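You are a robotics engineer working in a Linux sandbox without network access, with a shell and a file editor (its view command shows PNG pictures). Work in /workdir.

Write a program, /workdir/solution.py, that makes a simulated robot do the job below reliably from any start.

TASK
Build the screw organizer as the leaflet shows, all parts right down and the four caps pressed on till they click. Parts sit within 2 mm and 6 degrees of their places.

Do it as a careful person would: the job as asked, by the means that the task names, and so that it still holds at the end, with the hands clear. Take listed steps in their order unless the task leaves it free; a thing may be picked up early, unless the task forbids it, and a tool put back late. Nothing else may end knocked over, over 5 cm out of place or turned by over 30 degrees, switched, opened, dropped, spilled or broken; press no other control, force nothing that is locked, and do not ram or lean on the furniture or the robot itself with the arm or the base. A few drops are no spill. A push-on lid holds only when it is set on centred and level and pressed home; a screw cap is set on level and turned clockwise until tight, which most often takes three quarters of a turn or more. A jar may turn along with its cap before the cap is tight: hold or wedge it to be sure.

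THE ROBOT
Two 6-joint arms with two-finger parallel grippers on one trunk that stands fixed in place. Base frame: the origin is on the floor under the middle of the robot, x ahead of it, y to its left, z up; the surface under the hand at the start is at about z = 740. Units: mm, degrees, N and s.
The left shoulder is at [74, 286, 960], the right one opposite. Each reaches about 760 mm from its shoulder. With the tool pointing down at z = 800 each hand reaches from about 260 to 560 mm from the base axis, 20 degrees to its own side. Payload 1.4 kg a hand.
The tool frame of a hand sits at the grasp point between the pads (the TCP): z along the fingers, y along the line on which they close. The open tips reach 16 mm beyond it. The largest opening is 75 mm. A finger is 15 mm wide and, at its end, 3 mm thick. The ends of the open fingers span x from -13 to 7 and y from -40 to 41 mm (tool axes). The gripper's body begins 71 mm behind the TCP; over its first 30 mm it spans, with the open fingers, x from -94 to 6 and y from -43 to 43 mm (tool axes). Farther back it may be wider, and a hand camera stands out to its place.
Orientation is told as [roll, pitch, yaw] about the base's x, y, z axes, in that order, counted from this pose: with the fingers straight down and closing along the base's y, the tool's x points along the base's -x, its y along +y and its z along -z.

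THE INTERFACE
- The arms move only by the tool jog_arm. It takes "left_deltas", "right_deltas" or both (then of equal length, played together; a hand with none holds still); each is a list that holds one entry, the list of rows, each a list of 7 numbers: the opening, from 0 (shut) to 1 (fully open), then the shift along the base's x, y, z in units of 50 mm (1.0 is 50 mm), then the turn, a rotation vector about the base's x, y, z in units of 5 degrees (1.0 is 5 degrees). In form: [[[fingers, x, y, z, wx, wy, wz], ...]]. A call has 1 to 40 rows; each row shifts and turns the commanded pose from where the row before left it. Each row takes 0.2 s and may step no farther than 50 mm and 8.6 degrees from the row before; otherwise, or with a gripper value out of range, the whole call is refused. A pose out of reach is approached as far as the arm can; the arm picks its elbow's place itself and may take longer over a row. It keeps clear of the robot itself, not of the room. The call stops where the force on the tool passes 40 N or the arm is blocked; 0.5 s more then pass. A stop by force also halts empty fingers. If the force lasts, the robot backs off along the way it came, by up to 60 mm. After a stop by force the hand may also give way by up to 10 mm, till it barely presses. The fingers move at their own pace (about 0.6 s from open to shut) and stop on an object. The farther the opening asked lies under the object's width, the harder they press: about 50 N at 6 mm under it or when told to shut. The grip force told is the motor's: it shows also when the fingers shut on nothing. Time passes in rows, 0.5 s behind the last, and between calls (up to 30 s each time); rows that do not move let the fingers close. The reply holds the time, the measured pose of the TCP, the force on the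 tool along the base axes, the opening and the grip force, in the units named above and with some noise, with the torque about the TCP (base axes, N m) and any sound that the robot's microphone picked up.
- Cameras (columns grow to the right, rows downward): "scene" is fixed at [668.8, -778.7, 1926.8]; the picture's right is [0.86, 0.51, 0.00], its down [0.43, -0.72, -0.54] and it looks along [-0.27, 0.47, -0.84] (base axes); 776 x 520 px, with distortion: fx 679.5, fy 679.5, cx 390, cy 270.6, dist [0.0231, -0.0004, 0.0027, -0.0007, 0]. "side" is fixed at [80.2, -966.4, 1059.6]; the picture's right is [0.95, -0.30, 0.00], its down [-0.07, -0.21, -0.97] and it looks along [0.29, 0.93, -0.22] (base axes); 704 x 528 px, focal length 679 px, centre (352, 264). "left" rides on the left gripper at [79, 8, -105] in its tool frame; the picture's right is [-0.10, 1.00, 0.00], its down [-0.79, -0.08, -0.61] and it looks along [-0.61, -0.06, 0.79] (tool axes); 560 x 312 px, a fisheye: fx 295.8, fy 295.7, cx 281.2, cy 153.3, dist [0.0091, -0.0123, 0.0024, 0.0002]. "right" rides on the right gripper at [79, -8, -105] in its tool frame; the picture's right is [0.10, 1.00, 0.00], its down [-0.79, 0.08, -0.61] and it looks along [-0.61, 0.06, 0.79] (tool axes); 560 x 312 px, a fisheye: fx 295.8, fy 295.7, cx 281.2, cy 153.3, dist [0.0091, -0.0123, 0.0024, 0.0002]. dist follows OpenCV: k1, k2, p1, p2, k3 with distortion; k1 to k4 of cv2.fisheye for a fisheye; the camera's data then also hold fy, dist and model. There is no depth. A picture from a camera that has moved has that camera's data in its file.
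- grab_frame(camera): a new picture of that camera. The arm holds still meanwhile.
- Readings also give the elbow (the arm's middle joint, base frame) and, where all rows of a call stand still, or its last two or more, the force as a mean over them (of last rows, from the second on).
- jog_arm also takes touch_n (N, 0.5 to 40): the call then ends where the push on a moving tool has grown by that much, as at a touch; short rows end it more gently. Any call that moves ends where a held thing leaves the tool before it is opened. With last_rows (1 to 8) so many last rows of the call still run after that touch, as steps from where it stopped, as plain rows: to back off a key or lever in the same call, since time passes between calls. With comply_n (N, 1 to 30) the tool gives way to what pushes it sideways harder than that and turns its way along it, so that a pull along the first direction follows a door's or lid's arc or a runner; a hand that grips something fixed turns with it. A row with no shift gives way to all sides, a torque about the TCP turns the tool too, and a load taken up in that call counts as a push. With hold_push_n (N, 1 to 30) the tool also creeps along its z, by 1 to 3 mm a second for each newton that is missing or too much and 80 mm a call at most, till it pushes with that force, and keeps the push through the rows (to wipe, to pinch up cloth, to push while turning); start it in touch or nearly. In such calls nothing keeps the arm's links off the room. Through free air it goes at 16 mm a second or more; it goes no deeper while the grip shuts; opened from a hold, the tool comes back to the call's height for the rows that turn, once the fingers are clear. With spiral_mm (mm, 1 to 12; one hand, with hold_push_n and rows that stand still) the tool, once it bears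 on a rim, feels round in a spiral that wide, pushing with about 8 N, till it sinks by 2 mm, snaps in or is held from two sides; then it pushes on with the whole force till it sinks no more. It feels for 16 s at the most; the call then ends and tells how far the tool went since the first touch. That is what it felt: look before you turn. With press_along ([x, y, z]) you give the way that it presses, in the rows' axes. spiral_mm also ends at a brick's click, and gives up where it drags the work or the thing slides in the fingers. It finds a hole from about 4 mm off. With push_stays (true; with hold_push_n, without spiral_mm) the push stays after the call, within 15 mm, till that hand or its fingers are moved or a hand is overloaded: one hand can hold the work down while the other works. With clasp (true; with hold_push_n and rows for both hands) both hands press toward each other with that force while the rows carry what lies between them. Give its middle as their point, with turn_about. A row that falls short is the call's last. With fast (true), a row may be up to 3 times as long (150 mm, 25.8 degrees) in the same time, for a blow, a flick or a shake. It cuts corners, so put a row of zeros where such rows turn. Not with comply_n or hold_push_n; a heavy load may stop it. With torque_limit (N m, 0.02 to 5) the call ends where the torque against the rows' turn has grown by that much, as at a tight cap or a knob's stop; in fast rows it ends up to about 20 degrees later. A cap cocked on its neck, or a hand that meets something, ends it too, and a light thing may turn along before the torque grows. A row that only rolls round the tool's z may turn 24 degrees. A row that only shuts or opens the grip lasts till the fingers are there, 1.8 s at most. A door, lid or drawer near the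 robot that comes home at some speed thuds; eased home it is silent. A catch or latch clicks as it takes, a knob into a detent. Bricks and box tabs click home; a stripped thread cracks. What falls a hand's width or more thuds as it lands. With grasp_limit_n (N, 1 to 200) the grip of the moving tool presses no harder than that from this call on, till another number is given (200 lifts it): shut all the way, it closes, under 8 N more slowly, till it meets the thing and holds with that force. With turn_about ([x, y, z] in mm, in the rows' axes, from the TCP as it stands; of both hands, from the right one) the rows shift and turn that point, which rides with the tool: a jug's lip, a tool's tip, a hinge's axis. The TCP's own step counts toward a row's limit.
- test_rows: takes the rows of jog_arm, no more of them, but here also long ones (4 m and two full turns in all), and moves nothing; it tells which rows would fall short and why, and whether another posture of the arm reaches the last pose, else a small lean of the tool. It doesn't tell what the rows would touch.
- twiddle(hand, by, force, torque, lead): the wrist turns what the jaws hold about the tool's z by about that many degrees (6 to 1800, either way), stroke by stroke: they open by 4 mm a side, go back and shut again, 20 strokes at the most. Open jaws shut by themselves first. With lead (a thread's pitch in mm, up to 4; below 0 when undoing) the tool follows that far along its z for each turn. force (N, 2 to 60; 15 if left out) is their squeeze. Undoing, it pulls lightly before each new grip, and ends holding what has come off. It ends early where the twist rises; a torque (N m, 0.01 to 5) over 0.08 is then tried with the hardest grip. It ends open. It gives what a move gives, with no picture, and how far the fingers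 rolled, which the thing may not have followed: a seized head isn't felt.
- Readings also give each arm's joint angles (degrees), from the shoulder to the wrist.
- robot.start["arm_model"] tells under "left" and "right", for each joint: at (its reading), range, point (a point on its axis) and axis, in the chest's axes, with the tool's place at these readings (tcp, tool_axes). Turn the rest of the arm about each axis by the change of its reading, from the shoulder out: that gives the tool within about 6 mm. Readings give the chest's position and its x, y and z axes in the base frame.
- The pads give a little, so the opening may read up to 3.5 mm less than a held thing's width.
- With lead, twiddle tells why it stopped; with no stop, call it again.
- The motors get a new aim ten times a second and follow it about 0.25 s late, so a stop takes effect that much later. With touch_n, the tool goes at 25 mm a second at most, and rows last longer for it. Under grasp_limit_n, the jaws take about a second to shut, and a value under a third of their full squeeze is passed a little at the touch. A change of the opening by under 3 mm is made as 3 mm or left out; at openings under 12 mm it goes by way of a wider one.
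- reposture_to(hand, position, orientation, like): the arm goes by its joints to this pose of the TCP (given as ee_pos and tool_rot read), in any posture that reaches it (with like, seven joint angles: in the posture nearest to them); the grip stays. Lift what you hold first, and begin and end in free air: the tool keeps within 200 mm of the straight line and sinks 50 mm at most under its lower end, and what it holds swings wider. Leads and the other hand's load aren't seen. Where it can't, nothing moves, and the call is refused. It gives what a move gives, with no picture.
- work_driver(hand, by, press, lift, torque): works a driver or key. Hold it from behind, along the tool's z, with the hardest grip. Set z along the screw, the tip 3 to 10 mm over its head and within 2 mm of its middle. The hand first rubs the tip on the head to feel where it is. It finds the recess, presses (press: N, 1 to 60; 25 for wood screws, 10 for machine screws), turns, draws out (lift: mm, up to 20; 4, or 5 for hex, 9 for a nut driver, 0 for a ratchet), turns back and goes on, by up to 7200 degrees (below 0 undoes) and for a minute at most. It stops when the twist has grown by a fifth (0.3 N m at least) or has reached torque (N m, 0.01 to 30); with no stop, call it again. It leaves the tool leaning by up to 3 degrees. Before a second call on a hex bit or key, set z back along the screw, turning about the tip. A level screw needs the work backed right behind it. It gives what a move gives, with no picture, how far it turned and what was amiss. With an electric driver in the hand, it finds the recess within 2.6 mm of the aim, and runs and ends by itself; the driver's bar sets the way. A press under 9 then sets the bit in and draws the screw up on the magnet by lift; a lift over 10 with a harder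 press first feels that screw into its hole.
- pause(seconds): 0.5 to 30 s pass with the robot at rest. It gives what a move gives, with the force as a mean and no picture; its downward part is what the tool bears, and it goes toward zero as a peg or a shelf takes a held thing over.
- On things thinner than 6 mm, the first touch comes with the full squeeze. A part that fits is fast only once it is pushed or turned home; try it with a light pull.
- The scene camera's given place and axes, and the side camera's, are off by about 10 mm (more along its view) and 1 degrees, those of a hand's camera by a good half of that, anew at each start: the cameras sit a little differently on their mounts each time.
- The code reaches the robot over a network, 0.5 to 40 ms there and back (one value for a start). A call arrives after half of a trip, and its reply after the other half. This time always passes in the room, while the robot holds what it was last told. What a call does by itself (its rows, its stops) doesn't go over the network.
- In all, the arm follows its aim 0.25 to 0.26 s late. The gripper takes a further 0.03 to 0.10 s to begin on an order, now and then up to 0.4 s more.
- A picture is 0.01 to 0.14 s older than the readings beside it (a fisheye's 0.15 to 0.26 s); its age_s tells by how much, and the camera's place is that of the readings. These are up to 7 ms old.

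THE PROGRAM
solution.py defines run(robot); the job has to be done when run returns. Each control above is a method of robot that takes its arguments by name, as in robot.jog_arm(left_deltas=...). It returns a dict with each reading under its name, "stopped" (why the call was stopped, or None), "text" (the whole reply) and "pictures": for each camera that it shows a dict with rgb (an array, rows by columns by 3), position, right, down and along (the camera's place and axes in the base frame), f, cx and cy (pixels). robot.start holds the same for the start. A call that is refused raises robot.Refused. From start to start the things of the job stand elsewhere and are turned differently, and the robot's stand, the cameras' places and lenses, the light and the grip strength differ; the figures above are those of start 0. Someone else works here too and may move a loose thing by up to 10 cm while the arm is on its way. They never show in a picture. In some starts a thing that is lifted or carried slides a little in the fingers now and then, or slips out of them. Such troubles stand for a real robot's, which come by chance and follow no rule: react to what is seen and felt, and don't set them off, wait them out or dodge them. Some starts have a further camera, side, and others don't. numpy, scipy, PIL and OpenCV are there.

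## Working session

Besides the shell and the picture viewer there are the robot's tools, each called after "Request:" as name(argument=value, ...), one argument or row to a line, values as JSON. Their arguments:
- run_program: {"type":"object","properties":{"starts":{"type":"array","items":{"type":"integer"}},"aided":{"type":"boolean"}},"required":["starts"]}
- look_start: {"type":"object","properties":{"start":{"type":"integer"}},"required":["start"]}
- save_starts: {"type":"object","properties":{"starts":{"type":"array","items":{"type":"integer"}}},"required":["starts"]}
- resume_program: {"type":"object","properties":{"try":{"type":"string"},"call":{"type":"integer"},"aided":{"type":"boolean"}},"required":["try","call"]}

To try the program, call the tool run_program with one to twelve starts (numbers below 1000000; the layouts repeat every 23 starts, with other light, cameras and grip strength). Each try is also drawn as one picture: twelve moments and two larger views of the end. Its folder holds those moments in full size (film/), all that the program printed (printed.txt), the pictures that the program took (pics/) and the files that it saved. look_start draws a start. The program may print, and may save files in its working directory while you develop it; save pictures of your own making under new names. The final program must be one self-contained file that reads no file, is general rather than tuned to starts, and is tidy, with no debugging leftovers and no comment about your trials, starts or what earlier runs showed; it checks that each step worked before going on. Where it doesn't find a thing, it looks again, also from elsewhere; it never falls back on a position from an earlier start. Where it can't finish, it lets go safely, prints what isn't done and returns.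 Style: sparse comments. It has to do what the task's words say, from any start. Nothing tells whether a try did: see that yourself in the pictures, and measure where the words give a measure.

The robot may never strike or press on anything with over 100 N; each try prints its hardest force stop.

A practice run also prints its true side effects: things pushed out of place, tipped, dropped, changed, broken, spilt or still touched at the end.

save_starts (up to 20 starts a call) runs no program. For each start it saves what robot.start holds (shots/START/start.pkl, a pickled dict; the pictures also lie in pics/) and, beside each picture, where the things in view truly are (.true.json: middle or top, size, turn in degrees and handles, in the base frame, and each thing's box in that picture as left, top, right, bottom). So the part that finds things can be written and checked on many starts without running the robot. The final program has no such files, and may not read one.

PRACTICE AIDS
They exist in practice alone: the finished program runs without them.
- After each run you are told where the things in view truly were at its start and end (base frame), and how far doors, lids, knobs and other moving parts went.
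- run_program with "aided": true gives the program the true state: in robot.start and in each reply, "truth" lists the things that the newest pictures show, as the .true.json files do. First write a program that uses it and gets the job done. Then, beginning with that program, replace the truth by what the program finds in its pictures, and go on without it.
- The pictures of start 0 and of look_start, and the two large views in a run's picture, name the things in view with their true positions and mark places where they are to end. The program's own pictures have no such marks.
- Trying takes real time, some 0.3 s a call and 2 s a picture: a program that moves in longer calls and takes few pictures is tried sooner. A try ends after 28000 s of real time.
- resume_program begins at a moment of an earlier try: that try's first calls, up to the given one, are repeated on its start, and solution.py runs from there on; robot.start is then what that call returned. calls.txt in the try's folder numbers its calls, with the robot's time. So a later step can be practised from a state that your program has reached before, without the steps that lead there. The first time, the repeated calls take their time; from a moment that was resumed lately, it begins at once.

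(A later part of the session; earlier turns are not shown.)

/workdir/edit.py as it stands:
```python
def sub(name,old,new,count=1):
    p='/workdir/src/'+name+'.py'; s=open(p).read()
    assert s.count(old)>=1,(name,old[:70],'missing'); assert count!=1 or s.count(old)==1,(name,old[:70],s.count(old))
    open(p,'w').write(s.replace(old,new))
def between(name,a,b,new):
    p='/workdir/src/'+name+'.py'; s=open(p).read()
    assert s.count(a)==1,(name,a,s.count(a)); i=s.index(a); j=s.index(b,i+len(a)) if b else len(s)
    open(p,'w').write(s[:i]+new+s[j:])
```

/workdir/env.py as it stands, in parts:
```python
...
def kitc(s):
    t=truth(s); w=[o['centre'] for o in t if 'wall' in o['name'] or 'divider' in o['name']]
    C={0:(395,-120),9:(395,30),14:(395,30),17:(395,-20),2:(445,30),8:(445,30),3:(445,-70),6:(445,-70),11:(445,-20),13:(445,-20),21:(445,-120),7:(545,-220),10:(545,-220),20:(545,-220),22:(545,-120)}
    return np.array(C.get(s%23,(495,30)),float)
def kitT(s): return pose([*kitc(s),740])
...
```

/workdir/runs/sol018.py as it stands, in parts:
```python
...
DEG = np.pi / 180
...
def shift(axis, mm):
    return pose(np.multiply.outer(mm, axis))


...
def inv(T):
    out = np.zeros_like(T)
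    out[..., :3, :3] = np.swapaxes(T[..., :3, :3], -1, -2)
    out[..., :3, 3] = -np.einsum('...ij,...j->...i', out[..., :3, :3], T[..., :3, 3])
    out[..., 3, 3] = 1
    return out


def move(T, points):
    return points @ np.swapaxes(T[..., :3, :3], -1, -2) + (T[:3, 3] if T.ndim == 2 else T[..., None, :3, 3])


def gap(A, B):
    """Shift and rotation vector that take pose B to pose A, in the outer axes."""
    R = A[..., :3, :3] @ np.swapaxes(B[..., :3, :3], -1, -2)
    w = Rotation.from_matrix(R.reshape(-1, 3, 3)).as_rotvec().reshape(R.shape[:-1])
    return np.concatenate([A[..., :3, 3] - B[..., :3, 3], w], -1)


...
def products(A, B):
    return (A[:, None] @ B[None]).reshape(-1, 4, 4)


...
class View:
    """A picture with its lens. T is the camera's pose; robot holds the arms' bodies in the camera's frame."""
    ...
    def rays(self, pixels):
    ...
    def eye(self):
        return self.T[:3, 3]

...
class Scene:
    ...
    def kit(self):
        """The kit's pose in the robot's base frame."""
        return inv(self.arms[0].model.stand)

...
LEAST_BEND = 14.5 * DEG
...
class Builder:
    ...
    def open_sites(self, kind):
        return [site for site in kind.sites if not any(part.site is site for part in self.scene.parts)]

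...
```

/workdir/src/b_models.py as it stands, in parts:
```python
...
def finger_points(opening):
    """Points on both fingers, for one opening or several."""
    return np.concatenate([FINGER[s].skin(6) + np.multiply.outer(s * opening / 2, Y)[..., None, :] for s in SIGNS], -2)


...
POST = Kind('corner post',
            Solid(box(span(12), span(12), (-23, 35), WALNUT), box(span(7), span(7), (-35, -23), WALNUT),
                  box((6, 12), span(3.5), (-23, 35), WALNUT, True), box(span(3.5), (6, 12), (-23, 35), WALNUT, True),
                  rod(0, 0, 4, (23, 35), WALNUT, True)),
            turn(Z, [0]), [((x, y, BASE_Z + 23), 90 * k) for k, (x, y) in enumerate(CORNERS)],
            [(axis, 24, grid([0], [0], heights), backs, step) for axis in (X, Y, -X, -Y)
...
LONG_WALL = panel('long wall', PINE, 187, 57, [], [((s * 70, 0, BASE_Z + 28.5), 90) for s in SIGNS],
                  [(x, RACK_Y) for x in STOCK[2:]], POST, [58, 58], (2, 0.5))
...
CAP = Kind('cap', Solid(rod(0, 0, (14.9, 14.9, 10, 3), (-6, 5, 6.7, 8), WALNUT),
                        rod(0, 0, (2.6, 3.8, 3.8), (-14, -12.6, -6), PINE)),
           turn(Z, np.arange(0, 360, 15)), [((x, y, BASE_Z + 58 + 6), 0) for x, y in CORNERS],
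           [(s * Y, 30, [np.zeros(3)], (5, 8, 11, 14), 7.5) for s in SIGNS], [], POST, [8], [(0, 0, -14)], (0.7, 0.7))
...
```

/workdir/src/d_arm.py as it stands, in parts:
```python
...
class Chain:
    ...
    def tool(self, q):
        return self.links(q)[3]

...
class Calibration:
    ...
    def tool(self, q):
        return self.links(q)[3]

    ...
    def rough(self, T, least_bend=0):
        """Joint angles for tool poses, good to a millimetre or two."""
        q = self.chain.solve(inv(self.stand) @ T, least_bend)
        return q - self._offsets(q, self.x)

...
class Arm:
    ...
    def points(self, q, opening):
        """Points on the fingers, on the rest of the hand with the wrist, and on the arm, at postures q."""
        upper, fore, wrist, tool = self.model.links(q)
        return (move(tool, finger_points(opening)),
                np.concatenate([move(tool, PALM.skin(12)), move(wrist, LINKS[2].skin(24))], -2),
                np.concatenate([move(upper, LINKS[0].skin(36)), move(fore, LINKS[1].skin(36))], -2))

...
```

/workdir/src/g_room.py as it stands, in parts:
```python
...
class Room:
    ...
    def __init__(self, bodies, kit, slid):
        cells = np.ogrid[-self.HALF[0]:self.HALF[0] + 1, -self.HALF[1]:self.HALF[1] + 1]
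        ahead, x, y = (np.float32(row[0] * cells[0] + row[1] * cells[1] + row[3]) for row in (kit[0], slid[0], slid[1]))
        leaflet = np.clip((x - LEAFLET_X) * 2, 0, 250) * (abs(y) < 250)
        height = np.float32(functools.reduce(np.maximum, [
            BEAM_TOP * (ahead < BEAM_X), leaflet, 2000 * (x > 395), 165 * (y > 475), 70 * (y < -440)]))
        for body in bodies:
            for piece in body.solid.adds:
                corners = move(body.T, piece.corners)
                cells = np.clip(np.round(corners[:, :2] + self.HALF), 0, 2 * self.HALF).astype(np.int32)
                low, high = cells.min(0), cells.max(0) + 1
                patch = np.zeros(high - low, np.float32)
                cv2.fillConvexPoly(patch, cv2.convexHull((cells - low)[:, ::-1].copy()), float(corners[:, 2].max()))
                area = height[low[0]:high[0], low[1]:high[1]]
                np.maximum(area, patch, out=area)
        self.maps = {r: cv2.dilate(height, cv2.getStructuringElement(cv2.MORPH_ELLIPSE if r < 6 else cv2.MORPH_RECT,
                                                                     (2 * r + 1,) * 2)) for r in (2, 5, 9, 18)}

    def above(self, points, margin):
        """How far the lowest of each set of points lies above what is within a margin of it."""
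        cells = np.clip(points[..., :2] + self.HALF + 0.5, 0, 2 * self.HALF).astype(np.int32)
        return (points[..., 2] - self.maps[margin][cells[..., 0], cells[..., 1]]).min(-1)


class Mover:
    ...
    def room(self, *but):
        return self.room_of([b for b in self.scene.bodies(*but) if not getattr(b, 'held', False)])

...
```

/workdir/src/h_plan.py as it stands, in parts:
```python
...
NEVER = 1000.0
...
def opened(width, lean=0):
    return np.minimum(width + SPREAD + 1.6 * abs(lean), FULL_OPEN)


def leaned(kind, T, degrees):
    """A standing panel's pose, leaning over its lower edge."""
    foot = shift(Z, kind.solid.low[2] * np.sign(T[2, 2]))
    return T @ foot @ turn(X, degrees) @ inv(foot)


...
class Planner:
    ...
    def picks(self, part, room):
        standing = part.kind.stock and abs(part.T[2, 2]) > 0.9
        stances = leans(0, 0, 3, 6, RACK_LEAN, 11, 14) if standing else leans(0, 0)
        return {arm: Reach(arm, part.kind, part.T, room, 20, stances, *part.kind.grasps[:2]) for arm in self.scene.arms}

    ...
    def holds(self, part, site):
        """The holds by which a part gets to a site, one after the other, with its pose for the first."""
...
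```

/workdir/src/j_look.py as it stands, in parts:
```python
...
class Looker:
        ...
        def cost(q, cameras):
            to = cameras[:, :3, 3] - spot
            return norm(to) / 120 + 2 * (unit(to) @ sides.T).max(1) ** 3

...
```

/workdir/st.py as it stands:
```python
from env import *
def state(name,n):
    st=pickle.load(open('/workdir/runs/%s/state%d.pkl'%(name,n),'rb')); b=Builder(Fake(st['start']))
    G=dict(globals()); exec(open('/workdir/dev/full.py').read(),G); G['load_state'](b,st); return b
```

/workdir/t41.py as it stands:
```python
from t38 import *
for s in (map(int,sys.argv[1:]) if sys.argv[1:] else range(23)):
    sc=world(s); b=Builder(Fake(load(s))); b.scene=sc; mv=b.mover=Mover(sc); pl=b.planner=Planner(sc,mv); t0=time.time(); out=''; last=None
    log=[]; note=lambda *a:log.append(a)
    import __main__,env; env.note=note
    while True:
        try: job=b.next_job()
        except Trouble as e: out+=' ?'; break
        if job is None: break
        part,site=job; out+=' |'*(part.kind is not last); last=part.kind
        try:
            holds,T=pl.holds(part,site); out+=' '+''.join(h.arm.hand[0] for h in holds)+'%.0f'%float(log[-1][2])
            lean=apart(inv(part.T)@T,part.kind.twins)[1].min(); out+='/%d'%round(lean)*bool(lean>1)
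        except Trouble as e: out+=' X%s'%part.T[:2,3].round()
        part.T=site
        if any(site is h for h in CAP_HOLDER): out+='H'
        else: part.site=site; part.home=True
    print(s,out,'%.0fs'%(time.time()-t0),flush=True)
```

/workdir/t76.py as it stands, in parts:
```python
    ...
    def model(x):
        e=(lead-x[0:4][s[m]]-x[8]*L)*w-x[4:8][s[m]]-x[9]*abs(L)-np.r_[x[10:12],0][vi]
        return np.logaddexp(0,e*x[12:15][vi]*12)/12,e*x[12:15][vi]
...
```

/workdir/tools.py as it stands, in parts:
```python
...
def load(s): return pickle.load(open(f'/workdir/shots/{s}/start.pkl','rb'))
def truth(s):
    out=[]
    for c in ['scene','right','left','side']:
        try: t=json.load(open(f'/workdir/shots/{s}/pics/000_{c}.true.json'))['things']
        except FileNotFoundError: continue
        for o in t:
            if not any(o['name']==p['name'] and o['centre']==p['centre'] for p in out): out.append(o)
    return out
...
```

```bash
cd /workdir; cat /tmp/bash_jobs.1000/0ef24f3537a7/stdout | tail -n +11; cat > t81.py <<'E'
from st import *
b=state('015_start79',704); sc=b.scene
p=[p for p in sc.parts if p.kind is LONG_WALL and p.site is None][0]; room=b.mover.room(p); G,W,weak=p.kind.grasps
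for arm in sc.arms:
  print(arm.hand,arm.chain.low/DEG,arm.chain.high/DEG)
  for lean in (-20,-14,-9,-6,0,6,9,14,20):
    tools=products(leaned(p.kind,p.T,lean)@p.kind.twins,G); w=np.tile(W,4)
    i=np.flatnonzero((abs(tools[:,2,1])<.42)&(tools[:,2,2]<.05)&(tools[:,2,3]>5)); q=arm.model.rough(tools[i]); r=arm.model.rough(shift(Z,20)@tools[i],LEAST_BEND)
    free=np.minimum(arm.chain.room(q),arm.chain.room(r)); ok=free>2
    if not ok.any(): print(lean,'free',free.max()); continue
    i,q=i[ok],q[ok]; f,h,l=arm.points(q,opened(w[i],lean)); t=room.above(f,2); bo=room.above(h,5); li=room.above(l,18)-10
    print(lean,len(i),'free',free.max().round(1),'tight',(t>.5).sum(),'body',(bo>3).sum(),'limbs',(li>3).sum(),'all',((t>.5)&(bo>3)&(li>3)).sum(), tools[i[free[ok].argmax()],:3,2:].T.ravel())
E
python t81.py
```

```text
left [-173.  -88.    2.  -88.  -84. -118.] [148. 118. 175.  88.  84. 118.]
-20 1264 free 26.1 tight 750 body 492 limbs 0 all 0 [  0.27  -0.61  -0.75  68.61 397.15  59.52]
-14 1002 free 19.6 tight 586 body 270 limbs 0 all 0 [  0.15  -0.79  -0.59  74.26 350.55  60.09]
-9 664 free 13.1 tight 374 body 88 limbs 0 all 0 [  0.08  -0.87  -0.49  78.87 350.98  60.36]
-6 306 free 8.0 tight 188 body 2 limbs 0 all 0 [  0.04  -0.92  -0.38  81.64 351.33  60.02]
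0 free -4.990181091642245
6 free -4.989972979949667
9 free -4.990144369949513
14 free -4.990021547620014
20 free -4.990321405500119
right [-148.  -88.    2.  -88.  -84. -118.] [173. 118. 175.  88.  84. 118.]
-20 518 free 19.5 tight 260 body 56 limbs 454 all 54 [  0.09   0.97  -0.24  69.71 220.7   56.5 ]
-14 244 free 15.1 tight 144 body 0 limbs 194 all 0 [  0.03   0.99  -0.13  74.96 232.48  57.3 ]
-9 116 free 12.8 tight 88 body 0 limbs 74 all 0 [  0.02   0.99  -0.13  79.21 220.55  58.17]
-6 74 free 10.4 tight 64 body 0 limbs 40 all 0 [  0.01   0.99  -0.13  81.8  220.55  58.51]
0 14 free 4.0 tight 14 body 0 limbs 10 all 0 [  0.     0.99  -0.13  87.   220.55  58.78]
6 free -5.039139665773097
9 free -5.040809539426404
14 free -5.04008445301221
20 free -5.039698674341107
```

```bash
cd /workdir; ls shots/10 shots/10/pics; python - <<'E'
from tools import *
ims=[]
for s in (10,7,22,0):
    S=load(s); ims.append(S['pictures']['scene']['rgb'][...,::-1])
cv2.imwrite('v/a.png',np.vstack([np.hstack(ims[:2]),np.hstack(ims[2:])]))
for o in truth(10):
    if not any(k in o['name'] for k in ('post','cap','wall','divider')): print(o)
E
```

```text
shots/10:
pics
start.pkl

shots/10/pics:
000_left.json
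000_left.png
000_left.true.json
000_right.json
000_right.png
000_right.true.json
000_scene.json
000_scene.png
000_scene.true.json
000_side.json
000_side.png
000_side.true.json
```

View /workdir/v/a.png

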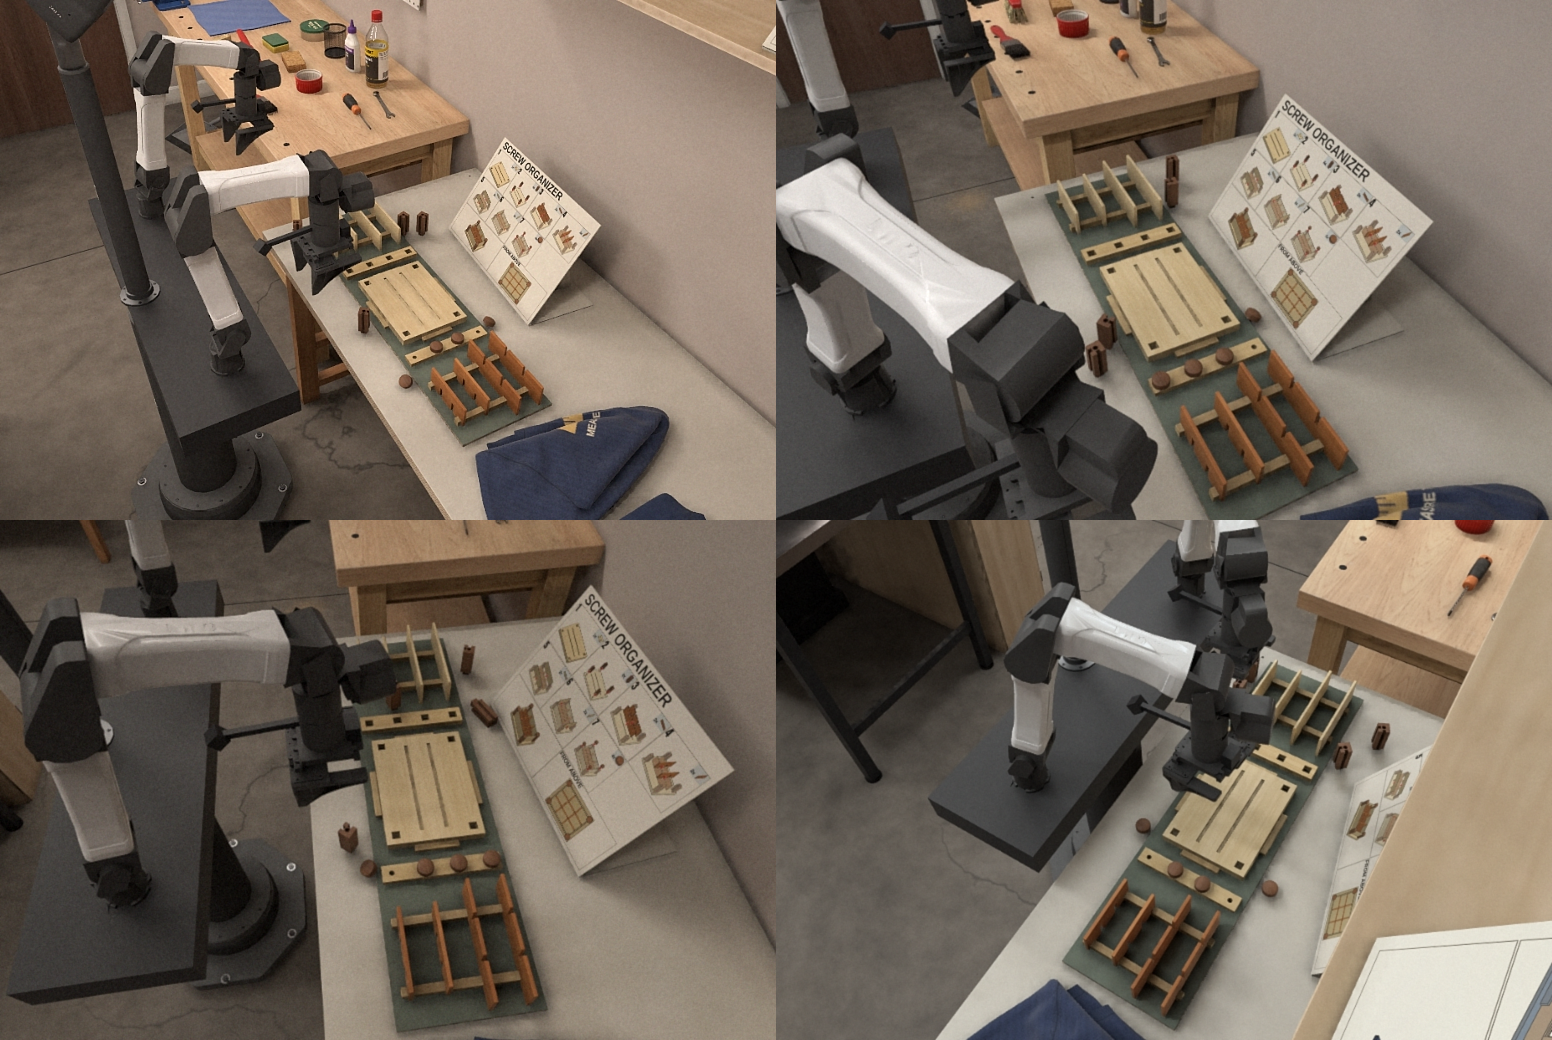

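```bash
cd /workdir; cat /tmp/bash_jobs.1000/0ef24f3537a7/stdout | tail -n +11; python - <<'E'
from env import *
for s,px in ((10,[(470,122),(330,160)]),(7,[(246,120),(482,72),(206,15)]),(22,[(331,48),(603,22)]),(0,[(523,68),(562,0)])):
    v=View(load(s)['pictures']['scene']); v.T=inv(kitT(s))@v.told; r=v.rays(np.array(px,float)); print(s,(v.eye+r*((150-v.eye[2])/r[:,2:])).round().tolist())
E
```

```text
10 [[477.0, 496.0, 150.0], [5.0, 503.0, 150.0]]
7 [[-109.0, 484.0, 150.0], [473.0, 464.0, 150.0], [-59.0, 1107.0, 150.0]]
22 [[-133.0, 536.0, 150.0], [505.0, 550.0, 150.0]]
0 [[-83.0, 538.0, 150.0], [-102.0, 809.0, 150.0]]
```

```bash
cd /workdir; kill -- -$(cat /tmp/bash_jobs.1000/0ef24f3537a7/pid); PYTHONPATH=. python - <<'E'
from edit import *
sub('g_room',"165 * (y > 475), 70","165 * (y > 475) * (x > -165), 70")
E
cat > t82.py <<'E'
from st import *
b=state('015_start86',243); sc=b.scene; print(sc.kit[:3,3])
for p in sc.parts:
    if p.kind is POST: print(p.T[:3,3],p.T[:3,2],p.home)
p=[p for p in sc.parts if p.kind is POST and p.site is None][0]; room=b.mover.room(p); G,W,weak=p.kind.grasps
def why(sc,p,room):
  G,W,weak=p.kind.grasps
  for arm in sc.arms:
    tools=products(p.T@p.kind.twins,G); w=np.tile(W,len(p.kind.twins))
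    i=np.flatnonzero((abs(tools[:,2,1])<.42)&(tools[:,2,2]<.05)&(tools[:,2,3]>5)); q=arm.model.rough(tools[i]); r=arm.model.rough(shift(Z,20)@tools[i],LEAST_BEND)
    free=np.minimum(arm.chain.room(q),arm.chain.room(r)); ok=free>2
    if not ok.any(): print(arm.hand,'free',free.max()); continue
    i,q=i[ok],q[ok]; f,h,l=arm.points(q,opened(w[i])); t=room.above(f,2); bo=room.above(h,5); li=room.above(l,18)-10
    print(arm.hand,len(i),'free',free.max().round(1),'tight',(t>.5).sum(),'body',(bo>3).sum(),'limbs',(li>3).sum(),'all',((t>.5)&(bo>3)&(li>3)).sum())
    for k in np.argsort(-np.minimum(np.minimum(t+2.5,bo),li))[:4]: print('   ',t[k].round(1),bo[k].round(1),li[k].round(1),tools[i[k],:3,2],q[k]/DEG)
why(sc,p,room)
E
python t82.py;  python - <<'E'
from tools import *
ims=[]
for s in (17,9,14,0):
    S=load(s); ims.append(S['pictures']['scene']['rgb'][...,::-1])
cv2.imwrite('v/a.png',np.vstack([np.hstack(ims[:2]),np.hstack(ims[2:])]))
E
```

```text
[371.43 -20.73 737.89]
[ -69.54 -100.18   49.72] [-0. -0.  1.] True
[-70.06  99.67  49.9 ] [-0. -0.  1.] True
[-200.58  322.64   12.79] [ 1.   -0.06 -0.  ] False
[69.81 99.85 49.84] [-0.  0.  1.] True
left 607 free 44.9 tight 23 body 19 limbs 412 all 4
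    6.3 9.1 60.0 [-0.04  0.   -1.  ] [ -0.47   9.83 150.69  18.23  -0.24   2.7 ]
    9.0 6.1 61.3 [-0. -0. -1.] [ -0.37   7.78 152.61  16.32  -0.13   2.8 ]
    2.5 12.0 58.8 [-0.07  0.   -1.  ] [ -0.57  11.86 148.78  20.14  -0.34   2.61]
    2.3 5.1 59.4 [-0.04  0.   -1.  ] [ -0.48  10.87 150.97  16.9   -0.24   2.7 ]
right 75 free 36.4 tight 0 body 0 limbs 36 all 0
    -111.1 -60.2 46.7 [ 0.03  0.53 -0.84] [ 75.73  75.74  34.82  39.74  -4.8  -10.95]
    -111.2 -66.0 46.0 [ 0.04  0.57 -0.82] [ 75.59  71.18  45.09  31.56  -5.26 -10.79]
    -111.2 -71.9 45.7 [ 0.04  0.61 -0.79] [ 75.44  68.02  52.64  24.7   -5.72 -10.61]
    -111.3 -77.9 45.6 [ 0.04  0.64 -0.77] [ 75.3   65.61  58.83  18.45  -6.18 -10.41]
```

View /workdir/v/a.png

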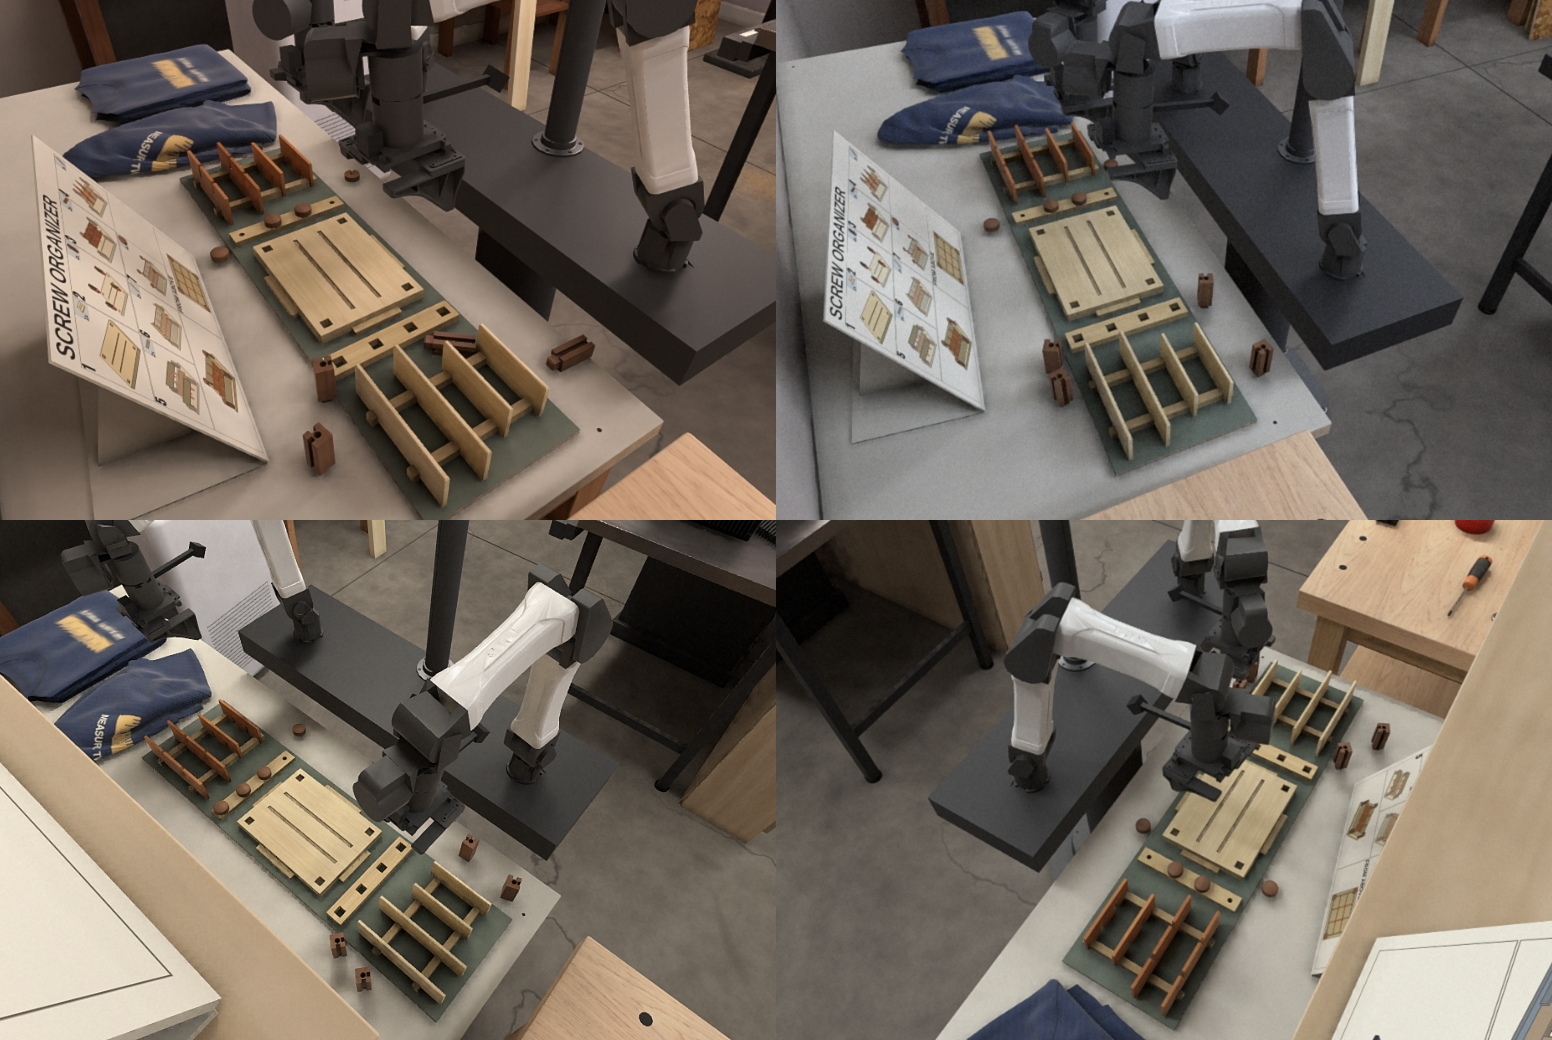

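```bash
cd /workdir; cat >> t82.py <<'E'
site=b.open_sites(POST)[0]; print(site[:3,3])
for k in range(2):
    try: print(b.planner.holds(p,site)[0][0].G[:3])
    except Trouble as e: print(e)
pk=b.planner.picks(p,room)[sc.arms[0]]; print(pk.cost[pk.cost<NEVER],G[pk.cost<NEVER][:,:3,3],G[pk.cost<NEVER][:,:3,2])
E
python t82.py | tail -22; (python t41.py 7 10 20 22 17 0 9 14 2 3 4 > /tmp/a.txt 2>&1 &) ; sleep 1
```

```text
[371.43 -20.73 737.89]
[ -69.54 -100.18   49.72] [-0. -0.  1.] True
[-70.06  99.67  49.9 ] [-0. -0.  1.] True
[-200.58  322.64   12.79] [ 1.   -0.06 -0.  ] False
[69.81 99.85 49.84] [-0.  0.  1.] True
left 607 free 44.9 tight 23 body 19 limbs 412 all 4
    6.3 9.1 60.0 [-0.04  0.   -1.  ] [ -0.47   9.83 150.69  18.23  -0.24   2.7 ]
    9.0 6.1 61.3 [-0. -0. -1.] [ -0.37   7.78 152.61  16.32  -0.13   2.8 ]
    2.5 12.0 58.8 [-0.07  0.   -1.  ] [ -0.57  11.86 148.78  20.14  -0.34   2.61]
    2.3 5.1 59.4 [-0.04  0.   -1.  ] [ -0.48  10.87 150.97  16.9   -0.24   2.7 ]
right 75 free 36.4 tight 0 body 0 limbs 36 all 0
    -111.1 -60.2 46.7 [ 0.03  0.53 -0.84] [ 75.73  75.74  34.82  39.74  -4.8  -10.95]
    -111.2 -66.0 46.0 [ 0.04  0.57 -0.82] [ 75.59  71.18  45.09  31.56  -5.26 -10.79]
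    -111.2 -71.9 45.7 [ 0.04  0.61 -0.79] [ 75.44  68.02  52.64  24.7   -5.72 -10.61]
    -111.3 -77.9 45.6 [ 0.04  0.64 -0.77] [ 75.3   65.61  58.83  18.45  -6.18 -10.41]
[  70. -100.   50.]
no grasp takes the corner post to its place
no grasp takes the corner post to its place
[] [] []
```

```bash
cd /workdir; cat > t83.py <<'E'
from st import *
b=state('015_start86',243); sc=b.scene
p=[p for p in sc.parts if p.kind is POST and p.site is None][0]; room=b.mover.room(p); G,W,weak=p.kind.grasps; arm=sc.arms[0]
tools=p.T@G; i=np.flatnonzero((abs(tools[:,2,1])<.42)&(tools[:,2,2]<.05)&(tools[:,2,3]>5)); q=arm.model.rough(tools[i])
f,h,l=arm.points(q,opened(W[i])); t=room.above(f,2); bo=room.above(h,5); t2=room.above(move(tools[i],finger_points(W[i])),2)
for k in np.argsort(-np.minimum(t,bo))[:8]: print(t[k],t2[k],bo[k],G[i[k],:3,3],tools[i[k],:3,3],gap(arm.model.tool(q[k]),tools[i[k]])[:3],arm.chain.room(q[k]))
print(sc.kit, sc.arms[1].model.stand)
for s in (17,40,9,32,0,23):
    t=truth(s) if s<40 else []
    print(s,[np.round(o['centre']).tolist() for o in t if 'long wall' in o['name'] or 'post' in o['name']])
E
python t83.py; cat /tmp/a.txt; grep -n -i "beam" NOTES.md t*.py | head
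```

```text
6.296295015092497 -20.81467104090532 9.123722786785436 [14.99  0.   32.52] [-168.11  320.63   27.76] [-2.12  0.22  1.08] 24.30650909090178
8.974064847883042 -20.605912305754682 6.053403538962911 [15.  0. 32.] [-168.63  320.66   27.77] [-2.16  0.22  1.03] 22.388727430324376
12.50695241821574 -20.80579260911032 2.8001354236011196 [14.99  0.   31.48] [-169.15  320.69   27.76] [-2.1   0.21  0.97] 20.470753039569253
2.4997799577769086 -21.021951648367015 12.005922380755521 [14.96  0.   33.05] [-167.59  320.59   27.73] [-2.01  0.22  1.11] 26.223949359863465
2.3074464144548585 -24.812123460259905 5.13523548766463 [10.99  0.   32.38] [-168.25  320.63   23.76] [-2.12  0.22  1.09] 24.02946586940531
4.982672323293315 -24.605905365043537 2.0623595278337916 [11.  0. 32.] [-168.63  320.65   23.77] [-2.16  0.22  1.04] 22.125443268698547
12.232249284535289 -21.01314145317215 -0.607324985121565 [14.96  0.   30.95] [-169.68  320.73   27.73] [-2.    0.21  0.91] 18.55274873140513
-1.1238998044600095 -21.22750158864872 14.71916359139459 [14.92  0.   33.57] [-167.07  320.56   27.68] [-1.86  0.22  1.12] 28.140910283845514
[[  1.     0.     0.03 371.43]
 [ -0.     1.     0.01 -20.73]
 [ -0.03  -0.01   1.   737.89]
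 [  0.     0.     0.     1.  ]] [[   1.      0.     -0.01 -397.31]
 [  -0.      1.     -0.     15.34]
 [   0.01    0.      1.   -741.87]
 [   0.      0.      0.      1.  ]]
17 [[339.0, 204.0, 761.0], [207.0, 302.0, 752.0], [572.0, 263.0, 775.0], [519.0, 177.0, 775.0], [482.0, 290.0, 778.0], [424.0, 290.0, 778.0], [224.0, -259.0, 751.0], [366.0, -188.0, 762.0], [424.0, -188.0, 762.0], [531.0, -165.0, 751.0]]
40 []
9 [[251.0, 198.0, 775.0], [234.0, 365.0, 775.0], [534.0, 234.0, 775.0], [540.0, 295.0, 775.0], [482.0, 340.0, 778.0], [424.0, 340.0, 778.0], [264.0, -231.0, 751.0], [366.0, -138.0, 762.0], [424.0, -138.0, 762.0], [543.0, -141.0, 751.0]]
32 [[251.0, 198.0, 775.0], [234.0, 365.0, 775.0], [534.0, 234.0, 775.0], [540.0, 295.0, 775.0], [482.0, 340.0, 778.0], [424.0, 340.0, 778.0], [264.0, -231.0, 751.0], [366.0, -138.0, 762.0], [424.0, -138.0, 762.0], [543.0, -141.0, 751.0]]
0 [[269.0, 151.0, 775.0], [264.0, 224.0, 775.0], [533.0, 102.0, 775.0], [581.0, 189.0, 775.0], [482.0, 190.0, 778.0], [424.0, 190.0, 778.0], [260.0, -233.0, 751.0], [366.0, -288.0, 762.0], [424.0, -288.0, 762.0], [534.0, -227.0, 751.0]]
23 [[269.0, 151.0, 775.0], [264.0, 224.0, 775.0], [533.0, 102.0, 775.0], [581.0, 189.0, 775.0], [482.0, 190.0, 778.0], [424.0, 190.0, 778.0], [260.0, -233.0, 751.0], [366.0, -288.0, 762.0], [424.0, -288.0, 762.0], [534.0, -227.0, 751.0]]
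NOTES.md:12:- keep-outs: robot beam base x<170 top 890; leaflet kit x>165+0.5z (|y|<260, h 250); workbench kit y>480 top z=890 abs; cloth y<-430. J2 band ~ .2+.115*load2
```

```bash
cd /workdir; cat >> t83.py <<'E'
k=np.argsort(-np.minimum(t,bo))[0]; P=move(tools[i[k]],finger_points(W[i[k]])); a=room.above(P[:,None],2); print(P[a.argmin()],tools[i[k]],W[i[k]])
E
python t83.py | tail -5; cat /tmp/a.txt
```

```text
40 []
9 [[251.0, 198.0, 775.0], [234.0, 365.0, 775.0], [534.0, 234.0, 775.0], [540.0, 295.0, 775.0], [482.0, 340.0, 778.0], [424.0, 340.0, 778.0], [264.0, -231.0, 751.0], [366.0, -138.0, 762.0], [424.0, -138.0, 762.0], [543.0, -141.0, 751.0]]
32 [[251.0, 198.0, 775.0], [234.0, 365.0, 775.0], [534.0, 234.0, 775.0], [540.0, 295.0, 775.0], [482.0, 340.0, 778.0], [424.0, 340.0, 778.0], [264.0, -231.0, 751.0], [366.0, -138.0, 762.0], [424.0, -138.0, 762.0], [543.0, -141.0, 751.0]]
0 [[269.0, 151.0, 775.0], [264.0, 224.0, 775.0], [533.0, 102.0, 775.0], [581.0, 189.0, 775.0], [482.0, 190.0, 778.0], [424.0, 190.0, 778.0], [260.0, -233.0, 751.0], [366.0, -288.0, 762.0], [424.0, -288.0, 762.0], [534.0, -227.0, 751.0]]
23 [[269.0, 151.0, 775.0], [264.0, 224.0, 775.0], [533.0, 102.0, 775.0], [581.0, 189.0, 775.0], [482.0, 190.0, 778.0], [424.0, 190.0, 778.0], [260.0, -233.0, 751.0], [366.0, -288.0, 762.0], [424.0, -288.0, 762.0], [534.0, -227.0, 751.0]]Traceback (most recent call last):
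  File "/workdir/t83.py", line 11, in <module>
    k=np.argsort(-np.minimum(t,bo))[0]; P=move(tools[i[k]],finger_points(W[i[k]])); a=room.above(P[:,None],2); print(P[a.argmin()],tools[i[k]],W[i[k]])
                  ~~~~~~~~~~^^^^^^
ValueError: operands could not be broadcast together with shapes (16,) (1582,) 
```

```bash
cd /workdir; sed -i 's/    t=truth(s) if s<40 else \[\]/    continue/' t83.py; python t83.py | tail -5; cat /tmp/a.txt
```

```text
 [   0.      0.      0.      1.  ]]
[-163.45  308.28   11.57] [[  -1.      0.06   -0.04 -168.11]
 [   0.06    1.      0.    320.63]
 [   0.04   -0.     -1.     27.76]
 [   0.      0.      0.      1.  ]] 24.0
7  | rlr22H | X[133. 263.] lrl21 r1 r0 | r2 r12/9 | r2 r1 | lr22 lr23/11 | r1 r2 | r3 r4 r2 r2 49s
```

```bash
cd /workdir; python - <<'E'
from st import *
for n in (37,99,243):
  b=state('015_start86',n); sc=b.scene; print(n)
  for p in sc.parts:
    if p.kind in (POST,CAP): print(p.kind.name,p.T[:3,3],p.T[:3,2],p.home,p.certain)
E
grep -v "trim\|cam \|travel" runs/015_start86/dev.txt | head -50 | cut -c1-200
```

```text
37
corner post [-56.4  224.5   20.75] [-0.76  0.65 -0.  ] False True
corner post [124.13 197.18  34.63] [-0. -0.  1.] False True
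corner post [-200.58  322.64   12.79] [ 1.   -0.06 -0.  ] False True
corner post [176.54 282.8   35.27] [-0.02 -0.    1.  ] False True
cap [ -28.8  -168.09   24.71] [ 0. -0.  1.] False True
cap [  29.15 -168.01   24.52] [0. 0. 1.] False True
cap [ 135.65 -144.97   13.77] [-0. -0.  1.] False True
cap [-166.99  318.19   14.81] [ 0.67 -0.32  0.67] False False
99
corner post [-56.4  224.5   20.75] [-0.76  0.65 -0.  ] False True
corner post [124.13 197.18  34.63] [-0. -0.  1.] False True
corner post [-200.58  322.64   12.79] [ 1.   -0.06 -0.  ] False True
corner post [69.81 99.85 49.84] [-0.  0.  1.] True True
cap [ -28.8  -168.09   24.71] [ 0. -0.  1.] False True
cap [  29.15 -168.01   24.52] [0. 0. 1.] False True
cap [ 135.65 -144.97   13.77] [-0. -0.  1.] False True
cap [-166.99  318.19   14.81] [ 0.67 -0.32  0.67] False False
243
corner post [ -69.54 -100.18   49.72] [-0. -0.  1.] True True
corner post [-70.06  99.67  49.9 ] [-0. -0.  1.] True True
corner post [-200.58  322.64   12.79] [ 1.   -0.06 -0.  ] False True
corner post [69.81 99.85 49.84] [-0.  0.  1.] True True
cap [ -28.8  -168.09   24.71] [ 0. -0.  1.] False True
cap [  29.15 -168.01   24.52] [0. 0. 1.] False True
cap [ 135.65 -144.97   13.77] [-0. -0.  1.] False True
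cap [-165.54  316.88   16.29] [-0.04 -0.94 -0.34] False True
kit [-0.    0.01 -0.   -0.   -0.   -0.  ] q 0.76 n 849
sweep left [-25.04  26.53  94.34  76.14 -13.56 -12.02] err [-0.09 -0.34  0.2  -0.27 -0.01 -0.  ] q 0.78 n 845 True
sweep left [-38.22  39.74  66.83  71.46 -19.94  -3.03] err [-0.08  0.2  -0.34 -0.19 -0.24 -0.25] q 0.74 n 872 True
sweep left [-14.5   26.53  92.07  53.54   9.22  -6.01] err [0.05 0.14 0.36 0.04 0.17 0.09] q 0.76 n 1013 True
sweep right [12.83 40.32 84.99 81.62  1.27 -1.12] err [-0.01 -0.19  0.57 -0.58 -0.15 -0.01] q 0.72 n 1132 True
sweep right [ 20.05  20.81 100.67  60.53  25.89 -27.5 ] err [-0.01  0.32 -0.28  0.2   0.    0.19] q 0.78 n 824 True
sweep right [ 38.64  40.59 102.08  79.73  39.08 -43.18] err [-0.08 -0.12  0.14 -0.12 -0.31  0.17] q 0.79 n 746 True
cap [ -30. -166.   30.] v [17.57 59.44] q 0.84 n 293 lead 43
corner post [-42. 218.  17.] v [75.59 35.62] q 0.72 n 177 lead 10
cap [  30. -166.   30.] v [17.6  57.16] q 0.82 n 294 lead 52
cap [ 134. -142.   17.] v [-2.54 28.82] q 0.84 n 167 lead 44
corner post [126. 198.  17.] v [64.89 40.11] q 0.78 n 171 lead 52
corner post [-174.  318.   17.] v [6.51 5.98] q 0.55 n 29 lead 2
corner post [174. 282.  50.] v [46.66 24.63] q 0.78 n 148 lead 42
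cap [266. 470.  17.] v [33.99] q 0.24 n 101 lead 6
cap [-170.  334.    5.] v [5.97] q 0.48 n 7 lead 1
inspect corner post [-56.4  224.5   20.75] q 0.65 n 277 lead 23
inspect corner post [-185.5   321.28   30.25] q 0.16 n 43 lead 1
inspect corner post [-200.43  322.68   12.87] q 0.54 n 177 lead 1
inspect corner post [-200.58  322.64   12.79] q 0.61 n 341 lead 65
inspect cap [-170.97  317.17   14.97] q 0.48 n 41 lead 42
inspect cap [-167.03  318.55   16.03] q 0.52 n 126 lead 131
inspect cap [-167.11  317.61   15.09] q 0.52 n 229 lead 253
inspect cap [-166.99  318.19   14.81] q 0.51 n 182 lead 35
=== step 0 call 37 t 121.5 real 283 cpu 45
kit [-0.24  0.02  0.   -0.    0.    0.04] q 0.78 n 788
costs corner post [[8.7, 8.6, 9.0, 8.7], [0.8, 1.3, 0.7, 0.7], [100.1, 100.1, 100.1, 100.2], [1.5, 8.0, 1.0, 1.0]] [[3, 2], [2, 1], [0, 0], [1, 3]]
holds corner post 0.8 [('left', [0.0, -4.0, 26.0], [0.0, 0.5, -0.87])]
  sight [ 1.48  2.28 -0.8  -0.16 -0.2   0.43] q 0.76 n 70
    line left [-1.39 -0.03 -0.09]
    line left [ 0.9  -0.37  1.19]
  sight [-0.12 -2.47  0.64 -0.09 -0.   -0.48] q 0.77 n 87
    line left [1.28 0.65 1.57]
  closed 23.7 24.0 [ 0.06  0.    1.    0.   -0.31  0.  ]
    line left [-0.3   0.05 -1.12]
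  regrip [-1.17  0.82  0.29 -0.76 -0.83  0.98] q 0.73 n 56 grip [-1.11  0.82  1.29 -0.75 -1.14  0.98]
holds corner post -4.6 [('left', [-0.0, -5.0, 27.0], [0.0, 0.48, -0.88])]
  watcher [0.51 0.57 0.58 0.6 ] 40 own 0.82
  regrip [ 0.36 -0.08 -0.25  0.08  0.71  0.13] q 0.77 n 166 grip [-0.75  0.73  1.04 -0.66 -0.43  1.12]
   bundle [0.78] [-0.56  0.27  0.92 -0.6  -0.5   1.21]
  lineup [ 15.51 -12.04  15.29 -11.89  15.74 -12.26  15.52 -12.1    3.3    3.19   3.37   3.26   0.6    0.42  -0.07]
    line left [ 0.87 -0.21  0.64]
   bundle [0.75] [-0.41  0.29  0.98 -0.07 -0.83  1.15]
  lineup [ 1.93 -0.72  1.44 -0.76  2.21 -0.29  1.72 -0.33 -0.23 -0.21 -0.14 -0.12 -0.14  0.49  0.38]
   bundle [0.73] [-0.52  0.18  0.97 -0.84 -0.83  0.85]
  lineup [-1.4  -1.15 -2.22 -1.2  -1.38 -0.26 -2.2  -0.3  -0.18 -0.15 -0.17 -0.15 -0.14  0.04  0.62]
   bundle [0.75] [-0.54  0.3   0.94 -0.07 -0.76  1.18]
  lineup [ 1.46 -0.9   1.   -0.94  1.72 -0.51  1.26 -0.54 -0.18 -0.16 -0.1  -0.08 -0.12  0.46  0.35]
   bundle [0.75] [-0.6   0.3   0.93 -0.06 -0.85  1.1 ]
  lineup [ 1.81 -0.57  1.28 -0.63  2.09 -0.08  1.56 -0.13 -0.07 -0.03  0.02  0.06 -0.19  0.5   0.43]
```

```bash
cd /workdir; cat /tmp/a.txt; pkill -f t41.py; grep -h "^inspect" runs/01[2-5]*/dev.txt | awk '{print $2, $(NF-4), $(NF-2), $NF}' | sort -k2 | awk '{printf "%s/%s/%s/%s ", substr($1,1,2),$2,$3,$4}' | cut -c1-3000; python - <<'E'
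import pickle,glob,numpy as np,re
from st import *
for d in sorted(glob.glob('runs/01[45]*')):
    fs=sorted(glob.glob(d+'/state*.pkl'),key=lambda f:int(re.findall(r'(\d+).pkl',f)[0]))
    if not fs: continue
    try: b=state(d[5:],int(re.findall(r'(\d+).pkl',fs[-1])[0]))
    except Exception as e: continue
    s=int(d.split('start')[1]); print(d,*[(move(a.model.stand,a.chain.root)+[*kitc(s),740]-a.chain.root).round(0) for a in b.scene.arms],*[(a.model.x[0,3:]/DEG).round(1) for a in b.scene.arms])
E
```

```text
7  | rlr22H | X[133. 263.] lrl21 r1 r0 | r2 r12/9 | r2 r1 | lr22 lr23/11 | r1 r2 | r3 r4 r2 r2 49s
10  | r2H | r4 r1 r3 r0 | r13/9 r2 | r2 r1 | lr22 lr23/11 | r1 r2 | r3 r3 r2 r2 50s
20  | rlr22H | r3 r2 r0 r1 | r2 r12/9 | r2 r1 | lr36/11 lr9 | r1 r2 | r2 r2 r2 r2 53s
co/0.00/0/1 lo/0.00/0/inf lo/0.00/0/inf lo/0.00/0/inf lo/0.00/0/inf ca/0.00/1/2 co/0.00/246/4 ca/0.00/27/1 ca/0.00/27/6 ca/0.00/6/22 co/0.02/443/37 co/0.02/70/0 co/0.04/401/3 co/0.08/123/9 co/0.13/378/7 ca/0.16/116/31 co/0.16/43/1 co/0.17/22/1 ca/0.19/197/22 cr/0.19/89/6 ca/0.22/247/30 co/0.24/451/20 ca/0.25/182/1 ca/0.25/314/61 co/0.25/463/13 co/0.27/279/10 ca/0.28/215/35 ca/0.28/247/17 co/0.28/339/5 ca/0.29/234/64 ca/0.30/165/11 ca/0.31/250/48 co/0.31/487/113 co/0.31/507/18 ca/0.33/140/1 ca/0.33/181/20 ca/0.33/356/188 ca/0.34/179/4 co/0.34/250/32 co/0.35/176/1 co/0.35/340/16 co/0.35/422/3 co/0.36/166/3 lo/0.37/232/19 ca/0.37/468/7 ca/0.38/175/35 ca/0.38/407/15 cr/0.38/93/4 co/0.39/473/22 cr/0.39/474/104 cr/0.41/161/24 lo/0.41/632/38 lo/0.42/523/33 cr/0.42/639/84 lo/0.43/1141/99 lo/0.43/1312/77 cr/0.43/1389/165 ca/0.43/291/24 ca/0.43/322/90 ca/0.43/371/6 ca/0.43/418/30 lo/0.44/1564/202 co/0.44/300/11 ca/0.45/101/33 cr/0.45/1167/65 ca/0.45/356/40 ca/0.45/424/49 ca/0.45/54/8 lo/0.45/777/103 cr/0.46/1123/109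 lo/0.46/128/1 cr/0.46/1335/189 lo/0.46/199/1 ca/0.46/251/12 ca/0.46/493/45 ca/0.46/637/181 cr/0.47/1135/153 cr/0.47/136/10 cr/0.47/151/22 cr/0.47/206/39 ca/0.47/209/145 ca/0.47/291/24 cr/0.47/439/55 cr/0.47/512/33 cr/0.48/1111/74 cr/0.48/1172/110 lo/0.48/1277/50 cr/0.48/1313/171 ca/0.48/334/50 ca/0.48/41/42 cr/0.48/555/89 cr/0.48/89/18 cr/0.49/1266/193 ca/0.49/315/19 ca/0.49/316/4 cr/0.49/474/46 ca/0.49/658/186 lo/0.50/1218/150 cr/0.50/1274/182 lo/0.50/164/4 cr/0.50/205/33 ca/0.50/265/11 ca/0.50/347/34 ca/0.50/644/204 lo/0.50/658/87 ca/0.50/671/200 lo/0.51/1092/65 cr/0.51/1123/115 lo/0.51/1278/175 ca/0.51/129/68 lo/0.51/1564/215 ca/0.51/182/35 cr/0.51/200/39 ca/0.51/406/26 ca/0.51/413/118 ca/0.51/525/180 cr/0.51/621/91 ca/0.51/635/201 ca/0.51/650/209 cr/0.51/719/101 lo/0.51/856/106 cr/0.51/968/120 ca/0.52/126/131 cr/0.52/1518/255 ca/0.52/157/31 lo/0.52/1863/227 cr/0.52/203/36 ca/0.52/229/253 ca/0.52/355/91 ca/0.52/522/172 cr/0.53/147/56 lo/0.53/1763/201 cr/0.53/244/43 ca/0.53/283/28 cr/0.54/1129/105 cr/0.54/1389/210 co/0.54/177/1 cr/0.54/183/39 lo/0.54/198/37 lo/0.54/274/49 ca/0.54/423/21 cr/0.54/455/55 cr/0.55/1089/120 lo/0.55/216/38 cr/0.55/483/42 cr/0.55/545/82 cr/0.55/568/51 lo/0.55/606/74 cr/0.55/635/65 cr/0.55/678/104 cr/0.55/710/119 lo/0.55/846/108 cr/0.56/1028/149 cr/0.56/1160/121 lo/0.56/1239/109 cr/0.56/1504/212 cr/0.56/541/67 cr/0.56/637/89 cr/0.56/666/120 cr/0.56/697/131 lo/0.56/778/118 ca/0.57/138/53 lo/0.57/193/42 lo/0.57/551/91 lo/0.57/594/42 ca/0.57/65/11 cr/0.58/1160/164 cr/0.58/1306/121 lo/0.58/177/24 lo/0.58/703/118 cr/0.58/709/102 co/0.58/78/19 ca/0.59/101/25 cr/0.59/108/12 cr/0.59/1113/154 cr/0.59/190/46 lo/0.59/217/37 lo/0.59/234/33 lo/0.59/332/48 lo/0.59/796/128 ca/0.60/145/20 lo/0.60/234/53 cr/0.60/707/217 cr/0.61/100/11 cr/0.61/138/12 cr/0.61/158/41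 cr/0.61/189/40 lo/0.61/234/44 ca/0.61/33/3 co/0.61/341/65 cr/0.61/627/141 lo/0.61/668/118 lo/0.61/751/160 co/0.61/768/39 lo/0.61/921/152 lo/0.62/189/29 cr/0.62/192/29 lo/0.6
runs/015_start70 [-1.  2. -1.] [ 4. -3. -2.] [-0.1 -0.6 -0.5] [ 0.2 -0.6  0.2]
runs/015_start71 [ 6. -2. -1.] [0. 4. 0.] [ 0.1 -1.1 -0.4] [ 0.2 -1.1  0.5]
runs/015_start72 [ 5. -0. -5.] [-4.  3.  0.] [ 0.1 -0.8 -0. ] [ 0.  -1.3  0.1]
runs/015_start73 [ 1. -3.  0.] [-7. -0. -2.] [ 0.  -1.  -0.1] [ 0.1 -1.1 -0.1]
runs/015_start74 [-3.  4.  2.] [-1. -3. -1.] [ 0.2 -1.4  0.6] [ 0.1 -1.7 -0.3]
runs/015_start75 [ 3. -3. -1.] [-5.  2. -0.] [-0.  -1.1 -0.1] [ 0.1 -0.8  0.8]
runs/015_start77 [17. -1. -7.] [-2. -2. -1.] [-0.  -0.3 -0.2] [-0.2 -0.6 -0.6]
runs/015_start78 [-11.  -5.   2.] [-11.  -1.   2.] [-0.  -0.2 -0.4] [-0.  -1.4  0.2]
runs/015_start79 [16.  2. -2.] [-2. -4. -0.] [ 0.3 -0.7 -0.6] [ 0.  -0.9 -0.4]
runs/015_start80 [ 6.  2. -1.] [ 8.  4. -1.] [ 0.2 -1.   0.2] [-0.1 -0.7  1. ]
runs/015_start82 [ 8.  1. -4.] [13. -1. -2.] [ 0.3 -0.5  0.6] [ 0.3 -1.   0.7]
runs/015_start86 [17. -1. -4.] [-10.  -5.  -1.] [ 0.3 -1.5  0.1] [ 0.  -0.4 -0.1]
```

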